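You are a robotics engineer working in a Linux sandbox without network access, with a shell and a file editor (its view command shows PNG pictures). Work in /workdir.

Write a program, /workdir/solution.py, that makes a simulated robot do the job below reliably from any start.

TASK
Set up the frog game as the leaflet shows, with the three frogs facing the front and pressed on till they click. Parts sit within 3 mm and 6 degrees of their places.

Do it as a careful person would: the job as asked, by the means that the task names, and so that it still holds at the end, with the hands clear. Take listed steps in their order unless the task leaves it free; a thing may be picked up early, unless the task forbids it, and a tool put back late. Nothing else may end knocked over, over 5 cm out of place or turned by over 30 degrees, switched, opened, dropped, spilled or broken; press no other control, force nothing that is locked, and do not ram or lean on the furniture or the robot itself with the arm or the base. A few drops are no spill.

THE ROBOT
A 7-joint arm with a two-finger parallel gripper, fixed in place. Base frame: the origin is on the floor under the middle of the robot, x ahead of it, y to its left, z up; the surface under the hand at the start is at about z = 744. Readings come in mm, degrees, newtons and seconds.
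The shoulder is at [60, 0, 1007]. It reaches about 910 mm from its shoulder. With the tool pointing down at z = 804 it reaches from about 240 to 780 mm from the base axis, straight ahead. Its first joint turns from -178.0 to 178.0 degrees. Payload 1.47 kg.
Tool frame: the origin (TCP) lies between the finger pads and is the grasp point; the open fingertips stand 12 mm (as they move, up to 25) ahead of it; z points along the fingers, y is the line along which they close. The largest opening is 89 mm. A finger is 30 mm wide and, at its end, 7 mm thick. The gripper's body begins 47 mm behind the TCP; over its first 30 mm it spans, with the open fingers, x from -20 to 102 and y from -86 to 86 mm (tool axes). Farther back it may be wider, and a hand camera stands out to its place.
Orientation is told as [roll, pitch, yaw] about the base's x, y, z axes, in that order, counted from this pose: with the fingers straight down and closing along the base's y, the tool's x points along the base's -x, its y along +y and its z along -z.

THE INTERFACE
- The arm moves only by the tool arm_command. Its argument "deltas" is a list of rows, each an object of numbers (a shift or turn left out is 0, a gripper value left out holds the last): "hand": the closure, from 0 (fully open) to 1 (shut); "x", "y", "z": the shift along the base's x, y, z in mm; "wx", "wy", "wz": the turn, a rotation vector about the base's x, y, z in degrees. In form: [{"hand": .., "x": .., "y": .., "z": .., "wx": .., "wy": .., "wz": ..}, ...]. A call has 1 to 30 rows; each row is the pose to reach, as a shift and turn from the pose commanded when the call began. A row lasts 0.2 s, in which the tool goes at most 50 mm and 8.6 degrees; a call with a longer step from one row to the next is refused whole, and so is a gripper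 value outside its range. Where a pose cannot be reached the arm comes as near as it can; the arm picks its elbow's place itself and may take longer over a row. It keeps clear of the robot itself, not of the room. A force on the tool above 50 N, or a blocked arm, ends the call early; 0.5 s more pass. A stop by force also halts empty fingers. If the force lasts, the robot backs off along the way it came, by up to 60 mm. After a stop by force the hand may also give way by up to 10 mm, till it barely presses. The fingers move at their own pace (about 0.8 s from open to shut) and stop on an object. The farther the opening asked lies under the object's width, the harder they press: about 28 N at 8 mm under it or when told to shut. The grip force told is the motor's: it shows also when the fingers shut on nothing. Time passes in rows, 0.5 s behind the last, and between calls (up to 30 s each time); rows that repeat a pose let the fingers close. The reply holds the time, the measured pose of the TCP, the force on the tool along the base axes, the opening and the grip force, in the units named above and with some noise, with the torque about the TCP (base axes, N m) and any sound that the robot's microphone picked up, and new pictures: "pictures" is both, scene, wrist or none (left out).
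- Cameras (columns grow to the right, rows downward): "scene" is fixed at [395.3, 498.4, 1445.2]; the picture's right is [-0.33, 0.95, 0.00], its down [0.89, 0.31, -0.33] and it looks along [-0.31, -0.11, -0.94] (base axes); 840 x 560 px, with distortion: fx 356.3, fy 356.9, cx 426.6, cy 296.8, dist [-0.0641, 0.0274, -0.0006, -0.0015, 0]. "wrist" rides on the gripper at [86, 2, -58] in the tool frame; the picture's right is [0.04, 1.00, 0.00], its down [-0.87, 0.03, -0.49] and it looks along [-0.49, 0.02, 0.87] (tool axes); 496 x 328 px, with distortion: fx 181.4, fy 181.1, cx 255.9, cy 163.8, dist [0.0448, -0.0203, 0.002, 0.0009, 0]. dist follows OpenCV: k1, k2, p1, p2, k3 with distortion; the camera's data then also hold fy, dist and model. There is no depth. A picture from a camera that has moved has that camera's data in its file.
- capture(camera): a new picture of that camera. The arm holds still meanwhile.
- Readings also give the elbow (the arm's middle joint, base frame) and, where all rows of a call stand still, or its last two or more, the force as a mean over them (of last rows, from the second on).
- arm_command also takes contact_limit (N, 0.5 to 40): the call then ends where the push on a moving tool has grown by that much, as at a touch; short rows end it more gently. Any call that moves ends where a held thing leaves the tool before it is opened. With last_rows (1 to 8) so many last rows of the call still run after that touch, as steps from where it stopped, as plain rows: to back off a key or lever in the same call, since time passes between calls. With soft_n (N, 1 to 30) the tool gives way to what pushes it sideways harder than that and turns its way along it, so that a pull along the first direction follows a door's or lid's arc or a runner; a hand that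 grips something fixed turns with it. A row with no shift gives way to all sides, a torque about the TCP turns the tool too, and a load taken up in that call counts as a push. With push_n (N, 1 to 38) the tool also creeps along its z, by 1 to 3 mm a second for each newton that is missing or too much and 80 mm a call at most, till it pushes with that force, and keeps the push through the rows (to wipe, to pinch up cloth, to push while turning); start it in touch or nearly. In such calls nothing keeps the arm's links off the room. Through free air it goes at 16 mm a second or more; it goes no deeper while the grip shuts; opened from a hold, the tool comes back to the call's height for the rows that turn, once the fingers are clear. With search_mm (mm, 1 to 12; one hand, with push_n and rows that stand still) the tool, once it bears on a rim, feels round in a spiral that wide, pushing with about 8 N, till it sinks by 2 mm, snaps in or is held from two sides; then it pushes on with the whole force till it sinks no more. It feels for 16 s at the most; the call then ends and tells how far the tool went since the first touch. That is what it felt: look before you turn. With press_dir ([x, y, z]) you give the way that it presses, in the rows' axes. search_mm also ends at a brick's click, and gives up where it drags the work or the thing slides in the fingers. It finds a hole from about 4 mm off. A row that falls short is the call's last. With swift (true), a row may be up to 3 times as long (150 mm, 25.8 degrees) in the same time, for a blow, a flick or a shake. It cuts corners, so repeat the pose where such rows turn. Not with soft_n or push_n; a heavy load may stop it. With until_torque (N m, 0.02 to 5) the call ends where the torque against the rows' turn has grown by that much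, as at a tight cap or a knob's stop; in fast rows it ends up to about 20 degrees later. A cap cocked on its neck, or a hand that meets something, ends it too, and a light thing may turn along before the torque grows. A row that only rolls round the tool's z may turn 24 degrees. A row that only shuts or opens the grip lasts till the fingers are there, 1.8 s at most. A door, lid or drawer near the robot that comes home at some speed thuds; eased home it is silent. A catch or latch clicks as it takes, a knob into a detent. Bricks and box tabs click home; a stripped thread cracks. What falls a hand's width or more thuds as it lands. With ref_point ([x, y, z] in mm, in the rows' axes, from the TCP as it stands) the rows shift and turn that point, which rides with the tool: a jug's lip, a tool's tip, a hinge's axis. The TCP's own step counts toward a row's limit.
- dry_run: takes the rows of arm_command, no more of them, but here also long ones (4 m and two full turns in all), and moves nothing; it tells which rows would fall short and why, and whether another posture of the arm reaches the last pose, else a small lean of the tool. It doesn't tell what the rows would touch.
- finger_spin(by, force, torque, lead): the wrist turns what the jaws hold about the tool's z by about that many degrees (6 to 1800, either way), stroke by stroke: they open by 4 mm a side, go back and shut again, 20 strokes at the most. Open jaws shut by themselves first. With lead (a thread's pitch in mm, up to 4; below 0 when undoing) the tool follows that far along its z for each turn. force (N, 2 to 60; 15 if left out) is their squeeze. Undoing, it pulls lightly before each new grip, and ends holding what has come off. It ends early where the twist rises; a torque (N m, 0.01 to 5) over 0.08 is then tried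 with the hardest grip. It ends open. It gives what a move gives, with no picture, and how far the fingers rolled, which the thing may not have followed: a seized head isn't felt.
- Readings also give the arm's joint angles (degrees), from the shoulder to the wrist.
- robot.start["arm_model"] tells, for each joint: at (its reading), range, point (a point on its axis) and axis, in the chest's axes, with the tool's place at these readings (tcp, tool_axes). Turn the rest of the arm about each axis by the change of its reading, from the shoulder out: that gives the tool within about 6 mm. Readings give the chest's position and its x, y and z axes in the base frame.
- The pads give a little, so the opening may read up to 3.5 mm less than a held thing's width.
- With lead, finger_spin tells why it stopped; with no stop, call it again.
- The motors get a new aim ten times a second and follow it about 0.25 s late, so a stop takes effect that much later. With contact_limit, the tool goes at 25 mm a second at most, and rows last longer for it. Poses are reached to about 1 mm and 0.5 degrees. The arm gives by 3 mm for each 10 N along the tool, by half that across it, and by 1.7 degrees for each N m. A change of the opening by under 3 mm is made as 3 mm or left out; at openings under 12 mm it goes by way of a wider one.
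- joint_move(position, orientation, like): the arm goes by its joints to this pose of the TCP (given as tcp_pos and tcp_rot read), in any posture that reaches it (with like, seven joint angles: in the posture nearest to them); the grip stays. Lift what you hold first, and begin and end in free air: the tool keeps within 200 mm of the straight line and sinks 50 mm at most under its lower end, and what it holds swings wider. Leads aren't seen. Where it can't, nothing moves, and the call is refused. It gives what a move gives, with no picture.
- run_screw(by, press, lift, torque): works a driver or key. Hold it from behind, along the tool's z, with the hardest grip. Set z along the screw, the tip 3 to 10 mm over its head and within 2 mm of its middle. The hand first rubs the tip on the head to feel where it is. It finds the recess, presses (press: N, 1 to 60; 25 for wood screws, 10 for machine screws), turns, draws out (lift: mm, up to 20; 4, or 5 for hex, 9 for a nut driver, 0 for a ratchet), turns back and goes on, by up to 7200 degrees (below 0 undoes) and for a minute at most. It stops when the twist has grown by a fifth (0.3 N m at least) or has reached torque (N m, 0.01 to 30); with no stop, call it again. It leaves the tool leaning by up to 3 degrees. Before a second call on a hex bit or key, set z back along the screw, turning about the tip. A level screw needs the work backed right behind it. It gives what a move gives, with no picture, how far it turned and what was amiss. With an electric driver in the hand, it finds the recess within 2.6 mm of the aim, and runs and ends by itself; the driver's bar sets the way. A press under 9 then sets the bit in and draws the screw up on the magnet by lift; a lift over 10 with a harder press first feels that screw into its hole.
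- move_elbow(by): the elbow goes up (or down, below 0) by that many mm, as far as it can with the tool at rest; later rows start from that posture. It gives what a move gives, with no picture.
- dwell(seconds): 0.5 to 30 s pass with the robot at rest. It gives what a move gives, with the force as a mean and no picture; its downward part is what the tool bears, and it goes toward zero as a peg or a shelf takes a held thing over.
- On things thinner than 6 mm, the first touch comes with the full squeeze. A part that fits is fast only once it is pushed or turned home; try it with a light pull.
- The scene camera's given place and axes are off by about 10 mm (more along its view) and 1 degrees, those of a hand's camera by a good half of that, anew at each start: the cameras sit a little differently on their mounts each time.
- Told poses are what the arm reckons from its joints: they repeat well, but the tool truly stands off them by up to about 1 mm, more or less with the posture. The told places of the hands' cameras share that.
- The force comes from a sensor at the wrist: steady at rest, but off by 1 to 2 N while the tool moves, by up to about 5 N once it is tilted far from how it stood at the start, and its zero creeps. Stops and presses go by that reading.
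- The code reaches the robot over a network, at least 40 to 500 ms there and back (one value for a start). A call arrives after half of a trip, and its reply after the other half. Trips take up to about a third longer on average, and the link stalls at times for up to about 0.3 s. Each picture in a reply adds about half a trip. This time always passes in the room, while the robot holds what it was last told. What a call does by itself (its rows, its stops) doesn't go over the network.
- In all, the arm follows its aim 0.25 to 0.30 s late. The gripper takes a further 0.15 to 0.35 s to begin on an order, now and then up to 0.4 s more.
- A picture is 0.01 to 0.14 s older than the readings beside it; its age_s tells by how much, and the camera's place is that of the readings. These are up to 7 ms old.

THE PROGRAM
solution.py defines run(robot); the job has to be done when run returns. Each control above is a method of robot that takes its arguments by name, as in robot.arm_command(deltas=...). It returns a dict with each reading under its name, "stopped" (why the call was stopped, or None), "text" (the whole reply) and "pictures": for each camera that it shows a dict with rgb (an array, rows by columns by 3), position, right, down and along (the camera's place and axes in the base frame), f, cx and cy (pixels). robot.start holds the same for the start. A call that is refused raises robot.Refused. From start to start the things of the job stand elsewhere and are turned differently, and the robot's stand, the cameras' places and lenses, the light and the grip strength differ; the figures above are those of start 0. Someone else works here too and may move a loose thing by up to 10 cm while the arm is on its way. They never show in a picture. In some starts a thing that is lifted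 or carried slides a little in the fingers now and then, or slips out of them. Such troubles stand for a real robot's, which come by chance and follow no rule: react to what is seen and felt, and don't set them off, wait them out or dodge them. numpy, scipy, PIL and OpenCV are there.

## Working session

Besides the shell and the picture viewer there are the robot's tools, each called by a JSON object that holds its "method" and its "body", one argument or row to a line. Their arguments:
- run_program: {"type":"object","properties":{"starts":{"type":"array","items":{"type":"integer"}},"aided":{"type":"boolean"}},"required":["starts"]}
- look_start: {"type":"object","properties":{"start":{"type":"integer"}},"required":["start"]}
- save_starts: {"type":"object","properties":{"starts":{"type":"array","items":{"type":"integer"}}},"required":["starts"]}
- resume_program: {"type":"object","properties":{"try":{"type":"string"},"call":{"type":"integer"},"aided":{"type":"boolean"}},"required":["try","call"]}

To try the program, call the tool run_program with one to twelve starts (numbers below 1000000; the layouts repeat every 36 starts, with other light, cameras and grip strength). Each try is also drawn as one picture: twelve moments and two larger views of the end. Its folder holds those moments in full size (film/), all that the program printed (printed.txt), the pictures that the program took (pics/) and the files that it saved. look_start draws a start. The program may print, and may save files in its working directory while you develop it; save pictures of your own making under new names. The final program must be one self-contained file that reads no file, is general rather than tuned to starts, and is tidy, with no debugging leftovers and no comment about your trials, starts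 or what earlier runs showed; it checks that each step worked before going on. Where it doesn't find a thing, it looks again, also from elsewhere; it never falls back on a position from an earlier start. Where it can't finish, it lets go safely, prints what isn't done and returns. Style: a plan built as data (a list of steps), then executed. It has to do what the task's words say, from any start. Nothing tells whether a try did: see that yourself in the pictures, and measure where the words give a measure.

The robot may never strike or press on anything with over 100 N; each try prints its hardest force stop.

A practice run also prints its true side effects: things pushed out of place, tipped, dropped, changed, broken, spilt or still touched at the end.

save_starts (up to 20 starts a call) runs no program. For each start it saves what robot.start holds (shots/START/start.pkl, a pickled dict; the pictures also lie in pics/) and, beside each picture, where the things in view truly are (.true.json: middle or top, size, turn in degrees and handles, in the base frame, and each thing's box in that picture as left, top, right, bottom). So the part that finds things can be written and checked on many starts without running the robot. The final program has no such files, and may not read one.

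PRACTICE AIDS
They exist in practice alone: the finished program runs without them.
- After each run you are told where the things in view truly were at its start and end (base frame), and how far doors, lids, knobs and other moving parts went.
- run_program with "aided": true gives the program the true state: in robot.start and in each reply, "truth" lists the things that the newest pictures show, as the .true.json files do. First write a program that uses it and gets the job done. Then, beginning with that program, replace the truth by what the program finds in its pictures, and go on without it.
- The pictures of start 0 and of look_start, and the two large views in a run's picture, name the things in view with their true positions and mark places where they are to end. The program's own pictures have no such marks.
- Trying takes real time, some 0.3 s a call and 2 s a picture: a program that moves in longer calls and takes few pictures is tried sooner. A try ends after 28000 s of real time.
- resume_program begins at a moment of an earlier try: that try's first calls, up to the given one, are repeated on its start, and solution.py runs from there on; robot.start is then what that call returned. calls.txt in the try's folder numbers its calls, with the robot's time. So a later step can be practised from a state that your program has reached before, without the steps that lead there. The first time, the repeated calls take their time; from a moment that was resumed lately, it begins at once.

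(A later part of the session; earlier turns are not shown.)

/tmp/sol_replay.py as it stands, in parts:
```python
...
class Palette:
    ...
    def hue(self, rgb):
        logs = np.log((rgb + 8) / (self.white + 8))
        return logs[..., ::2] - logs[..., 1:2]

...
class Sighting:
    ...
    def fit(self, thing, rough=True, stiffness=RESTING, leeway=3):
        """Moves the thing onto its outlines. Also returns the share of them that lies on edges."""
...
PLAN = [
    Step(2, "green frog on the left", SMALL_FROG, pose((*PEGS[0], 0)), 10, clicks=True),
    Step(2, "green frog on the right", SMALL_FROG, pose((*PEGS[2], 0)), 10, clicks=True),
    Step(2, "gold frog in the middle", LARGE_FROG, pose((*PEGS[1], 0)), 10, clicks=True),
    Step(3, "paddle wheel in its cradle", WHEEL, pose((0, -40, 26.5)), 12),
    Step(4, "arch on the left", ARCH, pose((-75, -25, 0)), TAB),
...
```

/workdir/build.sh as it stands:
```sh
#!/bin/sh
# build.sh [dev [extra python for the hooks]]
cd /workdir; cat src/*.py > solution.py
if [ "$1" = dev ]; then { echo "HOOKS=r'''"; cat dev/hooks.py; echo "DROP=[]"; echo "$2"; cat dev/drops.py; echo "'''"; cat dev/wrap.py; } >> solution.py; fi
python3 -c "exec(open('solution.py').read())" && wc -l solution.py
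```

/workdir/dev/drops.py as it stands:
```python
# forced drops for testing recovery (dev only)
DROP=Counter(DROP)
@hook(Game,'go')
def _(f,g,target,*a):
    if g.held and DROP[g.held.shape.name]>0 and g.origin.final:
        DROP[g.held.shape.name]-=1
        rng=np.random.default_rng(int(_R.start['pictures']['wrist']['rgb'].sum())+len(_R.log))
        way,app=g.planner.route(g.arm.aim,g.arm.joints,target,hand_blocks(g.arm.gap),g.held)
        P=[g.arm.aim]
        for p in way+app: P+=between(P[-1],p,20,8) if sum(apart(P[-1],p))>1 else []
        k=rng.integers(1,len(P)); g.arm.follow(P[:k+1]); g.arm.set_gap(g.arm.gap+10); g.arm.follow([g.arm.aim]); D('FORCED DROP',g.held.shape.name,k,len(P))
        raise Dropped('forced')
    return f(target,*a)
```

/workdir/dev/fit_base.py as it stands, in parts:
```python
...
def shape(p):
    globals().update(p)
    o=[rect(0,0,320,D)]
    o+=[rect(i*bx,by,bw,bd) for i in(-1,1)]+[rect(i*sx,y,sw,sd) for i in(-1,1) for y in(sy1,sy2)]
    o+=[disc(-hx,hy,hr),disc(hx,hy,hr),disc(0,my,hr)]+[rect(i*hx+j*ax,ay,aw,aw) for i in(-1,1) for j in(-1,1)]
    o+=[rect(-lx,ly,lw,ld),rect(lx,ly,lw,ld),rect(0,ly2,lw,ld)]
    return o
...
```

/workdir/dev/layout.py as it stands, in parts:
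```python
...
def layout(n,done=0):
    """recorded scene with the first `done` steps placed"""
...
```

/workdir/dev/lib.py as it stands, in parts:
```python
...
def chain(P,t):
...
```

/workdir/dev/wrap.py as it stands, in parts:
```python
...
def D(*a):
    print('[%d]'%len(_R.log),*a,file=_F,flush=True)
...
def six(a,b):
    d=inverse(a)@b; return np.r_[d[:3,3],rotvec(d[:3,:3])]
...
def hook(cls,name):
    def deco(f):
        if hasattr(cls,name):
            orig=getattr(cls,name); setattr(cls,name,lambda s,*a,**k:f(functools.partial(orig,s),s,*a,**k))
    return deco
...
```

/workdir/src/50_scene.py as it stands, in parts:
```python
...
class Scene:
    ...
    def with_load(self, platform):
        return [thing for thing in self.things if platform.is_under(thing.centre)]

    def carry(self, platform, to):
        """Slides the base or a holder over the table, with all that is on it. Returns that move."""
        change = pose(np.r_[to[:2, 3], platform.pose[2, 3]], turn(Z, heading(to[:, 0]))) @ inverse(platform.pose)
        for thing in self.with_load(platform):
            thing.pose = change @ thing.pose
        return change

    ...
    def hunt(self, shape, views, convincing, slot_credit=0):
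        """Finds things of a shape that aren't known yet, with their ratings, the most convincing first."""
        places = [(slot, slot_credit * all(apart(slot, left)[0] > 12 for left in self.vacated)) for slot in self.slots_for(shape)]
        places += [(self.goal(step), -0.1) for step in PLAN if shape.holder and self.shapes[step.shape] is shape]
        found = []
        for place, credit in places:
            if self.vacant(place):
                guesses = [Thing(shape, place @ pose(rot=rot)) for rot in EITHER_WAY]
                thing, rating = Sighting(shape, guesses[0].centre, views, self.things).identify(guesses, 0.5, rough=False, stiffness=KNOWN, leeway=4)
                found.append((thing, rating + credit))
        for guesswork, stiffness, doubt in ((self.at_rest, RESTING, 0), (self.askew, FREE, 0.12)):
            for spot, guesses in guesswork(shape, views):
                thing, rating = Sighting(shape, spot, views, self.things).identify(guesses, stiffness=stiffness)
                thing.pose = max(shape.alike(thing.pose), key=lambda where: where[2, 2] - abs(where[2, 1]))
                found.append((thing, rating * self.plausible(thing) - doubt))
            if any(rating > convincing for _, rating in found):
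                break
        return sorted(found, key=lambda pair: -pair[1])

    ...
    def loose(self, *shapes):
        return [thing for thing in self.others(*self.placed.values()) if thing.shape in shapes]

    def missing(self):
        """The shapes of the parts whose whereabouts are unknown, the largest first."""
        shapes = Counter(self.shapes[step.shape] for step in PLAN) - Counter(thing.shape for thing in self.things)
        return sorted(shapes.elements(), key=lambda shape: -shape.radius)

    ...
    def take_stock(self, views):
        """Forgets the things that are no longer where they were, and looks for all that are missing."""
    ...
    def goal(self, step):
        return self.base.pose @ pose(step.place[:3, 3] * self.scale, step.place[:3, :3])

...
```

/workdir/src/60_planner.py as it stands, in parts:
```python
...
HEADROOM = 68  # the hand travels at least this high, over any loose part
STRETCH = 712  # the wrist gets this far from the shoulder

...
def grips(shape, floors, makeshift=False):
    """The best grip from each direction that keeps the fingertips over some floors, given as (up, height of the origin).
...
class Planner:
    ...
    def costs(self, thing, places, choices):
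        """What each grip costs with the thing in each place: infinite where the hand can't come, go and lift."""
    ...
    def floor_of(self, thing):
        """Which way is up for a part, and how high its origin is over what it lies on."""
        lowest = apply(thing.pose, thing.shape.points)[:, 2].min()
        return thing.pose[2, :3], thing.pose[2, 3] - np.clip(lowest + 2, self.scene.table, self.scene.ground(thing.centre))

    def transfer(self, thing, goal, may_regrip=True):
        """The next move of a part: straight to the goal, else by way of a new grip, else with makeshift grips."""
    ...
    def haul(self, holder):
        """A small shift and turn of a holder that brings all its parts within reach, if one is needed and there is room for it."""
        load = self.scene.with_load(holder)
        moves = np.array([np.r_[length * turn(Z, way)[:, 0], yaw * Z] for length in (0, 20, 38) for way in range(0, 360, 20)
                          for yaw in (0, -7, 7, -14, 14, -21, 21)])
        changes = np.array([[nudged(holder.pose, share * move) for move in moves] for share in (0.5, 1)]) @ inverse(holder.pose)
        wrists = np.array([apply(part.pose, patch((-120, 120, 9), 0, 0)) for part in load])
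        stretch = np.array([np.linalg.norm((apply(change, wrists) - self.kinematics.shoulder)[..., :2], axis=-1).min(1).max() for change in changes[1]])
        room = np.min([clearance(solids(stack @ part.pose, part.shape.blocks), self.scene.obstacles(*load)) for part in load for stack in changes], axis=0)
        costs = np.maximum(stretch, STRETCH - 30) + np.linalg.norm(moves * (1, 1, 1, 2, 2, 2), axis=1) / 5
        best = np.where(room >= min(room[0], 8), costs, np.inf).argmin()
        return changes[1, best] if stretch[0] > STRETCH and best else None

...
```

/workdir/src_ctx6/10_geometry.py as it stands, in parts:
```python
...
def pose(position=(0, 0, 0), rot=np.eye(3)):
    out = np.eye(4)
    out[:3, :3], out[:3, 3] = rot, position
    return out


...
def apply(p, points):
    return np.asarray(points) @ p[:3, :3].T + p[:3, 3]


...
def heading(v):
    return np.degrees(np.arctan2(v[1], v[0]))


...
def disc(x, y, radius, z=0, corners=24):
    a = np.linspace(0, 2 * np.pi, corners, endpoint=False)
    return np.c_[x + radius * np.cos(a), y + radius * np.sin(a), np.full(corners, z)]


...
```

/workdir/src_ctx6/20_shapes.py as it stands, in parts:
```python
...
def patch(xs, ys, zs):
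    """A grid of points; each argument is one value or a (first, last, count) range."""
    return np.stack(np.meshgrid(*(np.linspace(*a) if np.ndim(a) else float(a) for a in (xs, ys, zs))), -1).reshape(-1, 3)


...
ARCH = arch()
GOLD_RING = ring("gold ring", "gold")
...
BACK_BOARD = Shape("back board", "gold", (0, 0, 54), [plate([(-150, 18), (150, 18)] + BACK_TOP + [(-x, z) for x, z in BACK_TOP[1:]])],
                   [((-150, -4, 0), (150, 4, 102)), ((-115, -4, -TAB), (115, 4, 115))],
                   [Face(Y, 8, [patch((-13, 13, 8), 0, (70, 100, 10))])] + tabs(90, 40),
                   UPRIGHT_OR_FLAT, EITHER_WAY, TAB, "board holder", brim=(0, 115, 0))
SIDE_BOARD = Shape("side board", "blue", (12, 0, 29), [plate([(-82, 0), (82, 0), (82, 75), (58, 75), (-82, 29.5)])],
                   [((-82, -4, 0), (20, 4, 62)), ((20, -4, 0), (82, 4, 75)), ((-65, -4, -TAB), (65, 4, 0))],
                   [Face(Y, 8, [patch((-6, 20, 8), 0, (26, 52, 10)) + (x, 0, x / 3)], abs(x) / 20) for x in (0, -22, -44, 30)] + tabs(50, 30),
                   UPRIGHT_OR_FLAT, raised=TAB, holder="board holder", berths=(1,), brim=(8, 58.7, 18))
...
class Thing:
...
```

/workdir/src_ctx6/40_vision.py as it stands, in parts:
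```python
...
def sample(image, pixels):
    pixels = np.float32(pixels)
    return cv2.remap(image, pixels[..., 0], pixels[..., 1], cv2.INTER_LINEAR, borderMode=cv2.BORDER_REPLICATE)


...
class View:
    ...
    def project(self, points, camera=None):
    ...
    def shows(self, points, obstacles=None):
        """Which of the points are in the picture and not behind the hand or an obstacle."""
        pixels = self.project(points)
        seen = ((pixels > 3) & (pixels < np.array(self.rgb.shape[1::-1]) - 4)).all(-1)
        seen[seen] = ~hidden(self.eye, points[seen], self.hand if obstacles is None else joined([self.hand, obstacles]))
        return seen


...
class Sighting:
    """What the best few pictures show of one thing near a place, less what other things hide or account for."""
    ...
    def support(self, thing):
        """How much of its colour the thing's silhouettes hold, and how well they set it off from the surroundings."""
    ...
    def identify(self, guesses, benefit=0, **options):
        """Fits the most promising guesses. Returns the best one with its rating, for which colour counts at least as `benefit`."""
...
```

```bash
cd /workdir && cat dev/mk_scenes.py; python3 -m dev.mk_scenes | tail -2; cat > dev/t_haul.py <<'E'
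from dev.layout import *
from multiprocessing import Pool
def one(n):
    sc,P=layout(n,10); H=[h for h in sc.holders if 'board' in h.shape.name][0]; A=[h for h in sc.holders if 'arch' in h.shape.name][0]
    s='%d %s'%(n,[(t.shape.name[:4],round(np.hypot(t.pose[0,3]-60,t.pose[1,3]))) for t in sc.with_load(H)][1:]); t0=time.time()
    c=P.haul(H); B=sc.loose(sc.shapes[BACK_BOARD])[0]
    if c is not None:
        G=grips(replace(B.shape,faces=B.shape.faces[:1]),[(Z,0)]); C=P.costs(B,[B.pose,c@B.pose],G).sum(0)
        s+=' HAUL %s %.0f grip %.1f (%.1fs)'%((c@H.pose-H.pose)[:2,3].round(),heading(c[:,0]),C.min(),time.time()-t0); sc.carry(H,c@H.pose)
    for st in PLAN[10:]:
        t=min(sc.loose(sc.shapes[st.shape]),key=lambda t:P.transfer(t,sc.goal(st),False).cost); s+=' |'+chain(P,t); t.pose=sc.goal(st); sc.placed[st]=t
    sc,P=layout(n,4); A=[h for h in sc.holders if 'arch' in h.shape.name][0]
    return s+(' ARCH HAUL' if P.haul(A) is not None else '')
with Pool(4) as p:
    for s in p.imap(one,[int(a) for a in sys.argv[1:]] or sorted(SC)): print(s,flush=True)
E
nproc; timeout 560 python3 -m dev.t_haul
```

```text
from dev.lib import *
import os
F='dev/scenes2.pkl'; S=pickle.load(open(F,'rb')) if os.path.exists(F) else {}
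def keep(n,sc): S[n%36]=dict(scale=sc.scale,table=sc.table,inset=sc.inset,things=[(t.shape.name,t.shape.radius,t.pose) for t in sc.things])
for d in sorted(glob.glob('runs/0[1-9]*/rec.pkl')):
    r,n=d.split('/')[1].split('_start'); n=int(n)
    if int(r)<18 or n%36 in S: continue
    R=Rec(f'{r}/{n}'); sc,V=R.at(R.of('stock')[0]); sc.take_stock(V); keep(n,sc)
for n,L,vs,base,s in calibrated():
    if n%36 not in S: sc=Scene(base,s,vs); sc.take_stock(vs); keep(n,sc)
pickle.dump(S,open(F,'wb')); print(sorted(S))
[0, 1, 2, 3, 4, 5, 6, 7, 8, 9, 10, 11, 12, 13, 14, 15, 16, 17, 18, 19, 20, 21, 22, 23, 24, 25, 26, 27, 28, 30, 34]
2
0 [('back', 652), ('side', 749), ('side', 700)] | 2y(0>0) (0s) | 3y(0>0) (1s) | inf NO DRAG 0 (8s)
1 [('back', 615), ('side', 688), ('side', 651)] | 2y(0>0) (0s) | 3y(0>0) (1s) | 4y(0>0) (1s)
2 [('back', 626), ('side', 696), ('side', 660)] | 2y(0>0) (0s) | 3y(0>0) (1s) | 4y(0>0) (1s)
3 [('back', 593), ('side', 667), ('side', 629)] | 2y(0>0) (0s) | 3y(0>0) (1s) | 4y(0>0) (1s)
4 [('back', 593), ('side', 690), ('side', 641)] | 2y(0>0) (0s) | 3y(0>0) (1s) | 4y(0>0) (1s)
5 [('back', 594), ('side', 694), ('side', 643)] | 2y(0>0) (0s) | 3y(0>0) (1s) | 4y(0>0) (1s)
6 [('back', 570), ('side', 634), ('side', 601)] | 2y(0>0) (0s) | 4y(0>0) (1s) | 3y(0>0) (1s)
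7 [('back', 714), ('side', 800), ('side', 756)] HAUL [ -3. -20.] 14 grip 1.3 (0.4s) | 2y(0>0) (0s) | 4y(15>15) (1s) | 6y(15>15) (1s)
8 [('back', 603), ('side', 679), ('side', 640)] | 2y(0>0) (0s) | 3y(0>0) (1s) | 4y(0>0) (1s)
9 [('back', 566), ('side', 645), ('side', 604)] | 2y(0>0) (0s) | 3y(0>0) (1s) | 4y(15>15) (1s)
10 [('back', 613), ('side', 704), ('side', 658)] | 2y(0>0) (0s) | 4y(0>0) (1s) | 4y(0>0) (1s)
11 [('back', 735), ('side', 808), ('side', 770)] HAUL [-10. -17.] 14 grip 1.3 (0.4s) | 3y(15>15) (0s) | 4y(15>15) (1s) | 6y(15>15) (1s)
12 [('back', 432), ('side', 507), ('side', 468)] | 2y(0>0) (0s) | 3y(0>0) (1s) | 3y(0>0) (2s)
13 [('back', 609), ('side', 659), ('side', 632)] | 2y(0>0) (0s) | 4y(0>0) (1s) | 4y(0>0) (2s)
14 [('back', 706), ('side', 774), ('side', 739)] | 2y(0>0) (0s) | 4y(15>15) (1s) | 6y(15>15) (3s)
15 [('back', 628), ('side', 730), ('side', 679)] | 2y(0>0) (0s) | 2y(0>0) (1s) | 5y(15>15) (1s)
16 [('back', 561), ('side', 581), ('side', 604)] | 2y(0>0) (0s) | 5y(15>15) (1s) | 3y(0>0) (2s)
17 [('back', 660), ('side', 709), ('side', 683)] | 2y(0>0) (0s) | 4y(15>15) (1s) | 3y(0>0) (1s)
18 [('back', 591), ('side', 637), ('side', 613)] | 2y(0>0) (1s) | 3y(0>0) (1s) | 4y(0>0) (1s)
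19 [('back', 665), ('side', 713), ('side', 688)] | 2y(0>0) (0s) | 4y(0>0) (1s) | 5y(0>0) (1s)
20 [('back', 612), ('side', 719), ('side', 665)] | 2y(0>0) (0s) | 3y(0>0) (1s) | 5y(15>15) (1s)
21 [('back', 605), ('side', 632), ('side', 617)] | 2y(0>0) (0s) | 4y(0>0) (1s) | 4y(15>15) (1s)
22 [('back', 555), ('side', 627), ('side', 589)] | 2y(0>0) (0s) | 3y(0>0) (1s) | 3y(0>0) (2s)
23 [('back', 703), ('side', 785), ('side', 743)] | 2y(0>0) (0s) | 4y(15>15) (1s) | 9y(30>30) 4y(15>15) (5s)
24 [('back', 673), ('side', 767), ('side', 719)] | 2y(0>0) (0s) | 3y(0>0) (1s) | 6y(15>15) (3s)
25 [('back', 543), ('side', 611), ('side', 576)] | 2y(0>0) (1s) | 2y(0>0) (1s) | 3y(0>0) (1s)multiprocessing.pool.RemoteTraceback: 
"""
Traceback (most recent call last):
  File "/workdir/dev/t_haul.py", line 4, in one
    sc,P=layout(n,10); H=[h for h in sc.holders if 'board' in h.shape.name][0]; A=[h for h in sc.holders if 'arch' in h.shape.name][0]
         ~~~~~~^^^^^^
  File "/workdir/dev/layout.py", line 9, in layout
    for st in PLAN[:done]: t=sc.loose(sc.shapes[st.shape])[0]; t.pose=sc.goal(st); sc.placed[st]=t
                             ~~~~~~~~~~~~~~~~~~~~~~~~~~~~~^^^
IndexError: list index out of range
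"""

The above exception was the direct cause of the following exception:

Traceback (most recent call last):
  File "/workdir/dev/t_haul.py", line 15, in <module>
    for s in p.imap(one,[int(a) for a in sys.argv[1:]] or sorted(SC)): print(s,flush=True)
             ~~~~~~^^^^^^^^^^^^^^^^^^^^^^^^^^^^^^^^^^^^^^^^^^^^^^^^^^
IndexError: list index out of range
```

```bash
cd /workdir && python3 - <<'E'
from dev.layout import *
for n in sorted(SC):
    sc,P=layout(n); H=[h for h in sc.holders if 'board' in h.shape.name][0];A=[h for h in sc.holders if 'arch' in h.shape.name][0]
    f=lambda H,w:round(max(np.linalg.norm((apply(p.pose,patch((-w,w,9),0,0))-P.kinematics.shoulder)[:,:2],axis=1).min() for p in sc.with_load(H)))
    print(n,f(H,65),f(H,120),'A',f(A,65),[s.name for s in sc.missing()] or '',end=' | ')
sc,P=layout(0,12); t=sc.loose(sc.shapes[SIDE_BOARD])[0]; print(); print(t.centre)
sc,P=layout(0,11); t=sc.loose(sc.shapes[SIDE_BOARD]); t[1].pose=sc.goal(PLAN[11]); t=t[0]
G=grips(t.shape,[P.floor_of(t),(Z,0)]); why(P,t,[g for g in G if g.gap>20][:8])
E
```

```text
0 718 697 A 449  | 1 643 608 A 467  | 2 651 615 A 341  | 3 622 586 A 561  | 4 663 645 A 419  | 5 669 653 A 494  | 6 585 547 A 583  | 7 760 729 A 439  | 8 634 599 A 533  | 9 603 571 A 567  | 10 669 642 A 518  | 11 762 726 A 527  | 12 463 431 A 548  | 13 603 558 A 528  | 14 725 686 A 479  | 15 707 691 A 418  | 16 546 499 A 449  | 17 653 607 A 427  | 18 581 535 A 584  | 19 657 611 A 534  | 20 709 705 A 476  | 21 571 519 A 587  | 22 582 547 A 483  | 23 743 711 A 453  | 24 733 708 A 460  | 25 565 530 A 430  | 26 628 600 A 542 ['gold ring'] | 27 632 595 A 484  | 28 775 772 A 403  | 30 743 717 A 577  | 34 660 635 A 440  | 
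[ 17.47 704.97 791.8 ]
   0 r750 [ 3.  0. 47.] [ 0.7  0.5 -0.5] board holder b15 -36
   0 r750 [ 3.  0. 47.] [ 0.7  0.5 -0.5]
   0 r749 [ 1.  0. 44.] [ 0.6  0.4 -0.7] board holder b15 -13
   0 r749 [ 1.  0. 44.] [ 0.6  0.4 -0.7]
   0 r750 [ 3.  0. 45.] [ 0.4  0.3 -0.9]
   0 r750 [ 3.  0. 45.] [ 0.4  0.3 -0.9]
   0 r751 [ 5.  0. 46.] [ 0.2  0.2 -1. ]
   0 r751 [ 5.  0. 46.] [ 0.2  0.2 -1. ]
```

```bash
cd /workdir && python3 - <<'E'
from dev.ed import sub
sub('src/60_planner.py',('STRETCH = 712  # the wrist gets this far from the shoulder','STRETCH = 700  # the wrist easily gets this far from the shoulder'),('patch((-120, 120, 9), 0, 0)','patch((-65, 65, 5), 0, 0)'),('STRETCH - 30','STRETCH - 15'))
E
grep -n 'STOCK\|gold ring' runs/020_start134/dev.txt | head -12 | cut -c1-150; timeout 560 python3 -m dev.t_haul 0 7 11 14 15 20 23 24 28 30 | cut -d']' -f2-
```

```text
13:[37]   huntS gold ring [436. 258. 738.] yaw-3 up 0.75 <err [-0.8  0.2] top-0.4 y0.0 t0/0>
14:[37]   huntS gold ring [425. 134. 738.] yaw-1 up 0.17 
17:[37] STOCK 17 views; missing ['gold ring'] leaflet [421. 697. 769.] yaw-55 up[ 0.  -0.6  0.8] board holder [136. 616. 743.] yaw33 up arch holder [5
32:[79]   hunt gold ring [425. 135. 738.] yaw-0 up 0.20 <err [-1.1  0.6] top-0.4 y0.0 t0/0>
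33:[79] STOCK 13 views; missing [] leaflet [421. 697. 769.] yaw-55 up[ 0.  -0.6  0.8] board holder [136. 616. 743.] yaw33 up arch holder [541. 196. 74
105:[253] STOCK 13 views; missing [] leaflet [421. 697. 769.] yaw-55 up[ 0.  -0.6  0.8] board holder [136. 616. 743.] yaw33 up arch holder [541. 196. 
137:[344] STOCK 13 views; missing [] leaflet [421. 697. 769.] yaw-55 up[ 0.  -0.6  0.8] board holder [136. 616. 743.] yaw33 up arch holder [541. 196. 
165:[410] STOCK 13 views; missing [] leaflet [421. 697. 769.] yaw-55 up[ 0.  -0.6  0.8] board holder [136. 616. 743.] yaw33 up arch holder [541. 196. 
178:[450] STOCK 13 views; missing ['arch'] leaflet [421. 697. 769.] yaw-55 up[ 0.  -0.6  0.8] board holder [136. 616. 743.] yaw33 up arch holder [541.
182:[477] STOCK 13 views; missing ['arch'] leaflet [421. 697. 769.] yaw-55 up[ 0.  -0.6  0.8] board holder [136. 616. 743.] yaw33 up arch holder [541.
224:[583] STOCK 13 views; missing ['arch'] leaflet [421. 697. 769.] yaw-55 up[ 0.  -0.6  0.8] board holder [136. 616. 743.] yaw33 up arch holder [541.
230:[611] STOCK 13 views; missing [] leaflet [421. 697. 769.] yaw-55 up[ 0.  -0.6  0.8] board holder [136. 616. 743.] yaw33 up arch holder [541. 196. 
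 HAUL [-10. -17.] 14 grip 0.3 (0.6s) | 2y(0>0) (0s) | 3y(0>0) (1s) | 6y(0>0) (1s)
 HAUL [-19. -33.] 21 grip 1.3 (0.5s) | 2y(0>0) (0s) | 4y(0>0) (1s) | 4y(15>15) (1s)
 HAUL [  7. -37.] 21 grip 1.3 (0.4s) | 3y(15>15) (0s) | 5y(15>15) (1s) | 5y(15>15) (2s)
 HAUL [  3. -20.] 14 grip 0.1 (0.6s) | 2y(0>0) (0s) | 4y(15>15) (1s) | 5y(15>15) (2s)
 HAUL [-19.  -7.] 7 grip 0.1 (0.5s) | 2y(0>0) (0s) | 2y(0>0) (1s) | 3y(0>0) (2s)
 HAUL [-10. -17.] 7 grip 0.1 (0.5s) | 2y(0>0) (0s) | 3y(0>0) (1s) | 4y(0>0) (1s)
 HAUL [  7. -37.] 14 grip 0.2 (0.5s) | 2y(0>0) (0s) | 3y(0>0) (1s) | 4y(15>15) (2s)
 HAUL [-29. -24.] 7 grip 0.2 (0.5s) | 2y(0>0) (0s) | 2y(0>0) (1s) | 4y(15>15) (2s)
 HAUL [-19. -33.] 21 grip 0.1 (0.4s) | 2y(0>0) (0s) | 2y(0>0) (0s) | 4y(15>15) (0s)
 HAUL [  7. -37.] 14 grip 0.1 (0.3s) | 2y(0>0) (0s) | 4y(0>0) (0s) | 4y(15>15) (1s)
```

```bash
cd /workdir && cat crop.py | head -30; python3 crop.py "020/134:1-37::(425,135,738)"
```

```text
# python3 crop.py "020/133:670-700:silver[:(x,y)]" ... : the two closest wrist pictures of the named thing
import sys,pickle,cv2,numpy as np
from dev.files import *
ims=[]
for a in sys.argv[1:]:
    r,span,name,*near=a.split(':'); lo,hi=map(int,span.split('-')); d=rundir(r); F=files(d); L=pickle.load(open(d+'/rec.pkl','rb'))['log']; C=[]
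    for i in range(lo,min(hi,len(L))):
        if L[i][0]!='capture': continue
        p=L[i][2]['pictures']['wrist']
        for t in L[i][2].get('truth',[]) if name else [dict(name='',centre=eval(near[0]),size=[60],yaw=0)]:
            if name in t['name'] and 'centre' in t and (not near or np.linalg.norm(t['centre'][:2]-np.array(eval(near[0])[:2]))<25):
                q=np.array([p['right'],p['down'],p['along']])@np.subtract(t['centre'],p['position']); u=q[:2]/q[2]*p['f']+(p['cx'],p['cy'])
                C.append((np.linalg.norm(q)+300*(not(15<u[0]<480 and 15<u[1]<230)),i+1,u,max(t['size'])*p['f']/q[2],t))
    C.sort(key=lambda c:c[0])
    for _,n,u,s,t in C[:2]:
        s=max(40,int(.9*s)); im=cv2.resize(cv2.getRectSubPix(cv2.imread(F[n]),(2*s,2*s),tuple(u)),(200,200),interpolation=cv2.INTER_CUBIC); cv2.putText(im,'%s:%d'%(r,n),(2,12),0,.4,(0,0,255)); ims.append(im)
    print(a,C[0][4]['centre'],C[0][4].get('tilt'),C[0][4]['yaw']) if C else print(a,'unseen')
ims+=[0*ims[0]]*(-len(ims)%6); cv2.imwrite('v/a.png',np.vstack([np.hstack(ims[i:i+6]) for i in range(0,len(ims),6)]))
020/134:1-37::(425,135,738) (425, 135, 738) None 0
```

View /workdir/v/a.png

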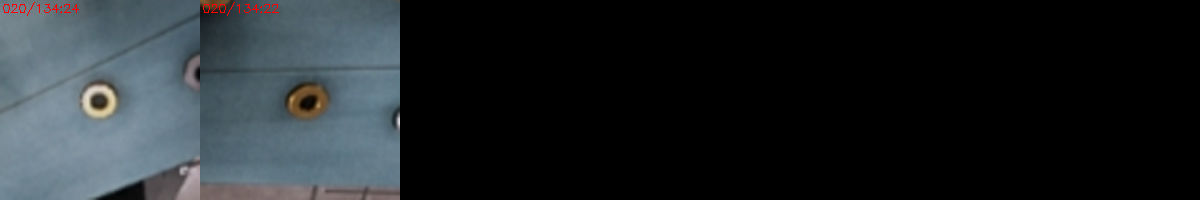

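```bash
cd /workdir && grep -h 'refit/follow_up gold ring\|refit/pick gold ring' runs/0{18,20}*/dev.txt | sed -E 's/.*refit\/([a-z_]+).*\] (0\.[0-9]+) .*/\1 \2/' | sort | awk '{a[$1]=a[$1]" "$2} END{for(k in a) print k, substr(a[k],1,200)}'; grep -h 'huntS' runs/0{18,19,20}*/dev.txt | sed -E 's/.*huntS ([a-z ]+) \[.* (-?[01]\.[0-9][0-9]) .*/\1:\2/' | sort | awk -F: '{a[$1]=a[$1]" "$2} END{for(k in a) print k, substr(a[k],1,60)}'; python3 - <<'E'
from dev.lib import *
R=Rec('020/134'); e=R.of('stock')[0]; sc,V=R.at(e); p=np.array([425,135,741.])
for v in V:
    P=p+disc(0,0,11)
    if v.shows(P).all(): c=sample(cv2.GaussianBlur(v.rgb,(0,0),.6),v.project(P)[None])[0]; print(v.n,np.median(c,0),np.median(sc.palette.hue(c),0),sample(v.evidence['gold'],v.project(P)[None]).mean())
print(sc.palette.white)
sc.take_stock(V); S=Sighting(sc.shapes[GOLD_RING],p,V,sc.things); t=Thing(sc.shapes[GOLD_RING],pose((425,135,sc.table))); print([v.n for v in S.evidence],S.fit(t)[1],S.support(S.fit(t)[0]))
E
```

```text
pick  0.21 0.51 0.54 0.63 0.71 0.71 0.74 0.75 0.75 0.76 0.76 0.77 0.79 0.80 0.80 0.80 0.81 0.83 0.83 0.83 0.84 0.84 0.84 0.84 0.84 0.85 0.86 0.86 0.87 0.88 0.88 0.88 0.89 0.89 0.89 0.90 0.91 0.91 0.93 0.93
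follow_up  0.11 0.35 0.35 0.36 0.46 0.47 0.48 0.48 0.49 0.49 0.49 0.49 0.50 0.50 0.50 0.51 0.51 0.51 0.51 0.52 0.52 0.52 0.52 0.52 0.53 0.53 0.53 0.53 0.54 0.54 0.54 0.54 0.54 0.54 0.56 0.58 0.58 0.65 0.65 0.70
silver ring  0.67 0.70 0.71 0.73 0.75 0.76 0.78 0.78 0.78 0.79 0.79 0.79
green frog  0.31 0.34 0.44 0.49 0.50 0.53 0.53 0.53 0.54 0.56 0.59 0.60
gold frog  0.48 0.51 0.51 0.58 0.58 0.59 0.60 0.61 0.61 0.62 0.62 0.63
back board  0.32 0.45 0.52 0.57 0.71 0.72 0.74 0.75 0.77 0.79 0.80 0.80
arch  0.30 0.32 0.33 0.33 0.34 0.34 0.35 0.37 0.43 0.59 0.61 0.62
gold ring  0.17 0.39 0.47 0.49 0.49 0.54 0.57 0.61 0.62 0.62 0.68 0.68
paddle wheel  0.33 0.59 0.59 0.60 0.61 0.62 0.63 0.63 0.65 0.65 0.65 0.68
side board  0.31 0.31 0.32 0.32 0.32 0.38 0.46 0.60 0.62 0.63 0.64 0.64
2 [205.34 198.27 196.39] [-0.03 -0.  ] -1.0
6 [87.84 67.17 44.59] [ 0.15 -0.36] 0.539318
8 [88.96 62.98 34.43] [ 0.21 -0.54] 0.98642844
11 [125.85 100.12  66.27] [ 0.16 -0.41] 0.7813379
14 [95.45 69.47 36.  ] [ 0.21 -0.54] 0.97909164
18 [87.57 68.16 42.46] [ 0.13 -0.4 ] 0.6298491
20 [90.54 66.22 38.42] [ 0.18 -0.49] 0.9802572
22 [112.74  83.65  47.78] [ 0.21 -0.5 ] 0.9940093
24 [207.43 195.71 171.77] [-0.01 -0.14] -0.9291549
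27 [179.56 151.35  98.46] [ 0.11 -0.41] 0.9383921
29 [167.83 134.83  83.52] [ 0.14 -0.44] 0.98462266
31 [146.67 117.43  73.52] [ 0.14 -0.44] 0.99557656
33 [144.24 108.98  65.58] [ 0.2  -0.47] 0.994499
[219. 204. 204.]
[24, 22, 27, 18] 0.92 (np.float64(779.7951517541123), np.float64(0.17142974047794787))
```

```bash
cd /workdir && python3 - <<'E'
from dev.ed import sub
sub('src/50_scene.py',('.identify(guesses, stiffness=stiffness)','.identify(guesses, 0.3, stiffness=stiffness)'))
E
cat dev/t_stock.py; (timeout 570 python3 -m dev.t_stock 020 > /tmp/a.txt &  timeout 570 python3 -m dev.t_stock 019 > /tmp/b.txt; wait); cat /tmp/a.txt /tmp/b.txt | cut -c1-200
```

```text
from dev.lib import *
def rep(n,sc,T,t0):
    E=[(t.shape.name,err(t,T)) for t in sc.things if t.shape.faces]
    print(n,[s.name for s in sc.missing()],[e for e in E if e[1]=='?' or float(e[1].split()[0][1:])>3.5],round(time.time()-t0),flush=True)
if sys.argv[1]=='old':
  for n,L,vs,base,s in calibrated():
    t0=time.time(); sc=Scene(base,s,vs); sc.take_stock(vs); rep(n,sc,L['truth'],t0)
else:
  for d in sorted(glob.glob('runs/%s_*'%sys.argv[1])):
    R=Rec(sys.argv[1]+'/'+d.split('start')[1]); e=R.of('stock')[0]; sc,V=R.at(e); T=[t for v in V for t in v.truth if 'centre' in t]
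    t0=time.time(); sc.take_stock(V); rep(d[-3:],sc,T,t0)
125 [] [] 26
127 [] [] 26
128 [] [] 22
131 [] [] 27
132 [] [] 26
133 [] [] 27
134 [] [] 25
136 [] [] 18
112 [] [] 32
117 [] [('gold frog', 'd3.7 y0 t102/99')] 28
118 [] [] 26
121 [] [('gold frog', 'd4.4 y0 t102/99')] 24
123 [] [] 25
124 [] [] 27
```

```bash
cd /workdir && cat >> dev/hooks.py <<'E'
@hook(Scene,'carry')
def _(f,sc,p,to):
    D('  CARRY',p.shape.name,six(p.pose,to)); return f(p,to)
E
./build.sh dev
```

```text
1902 solution.py
```

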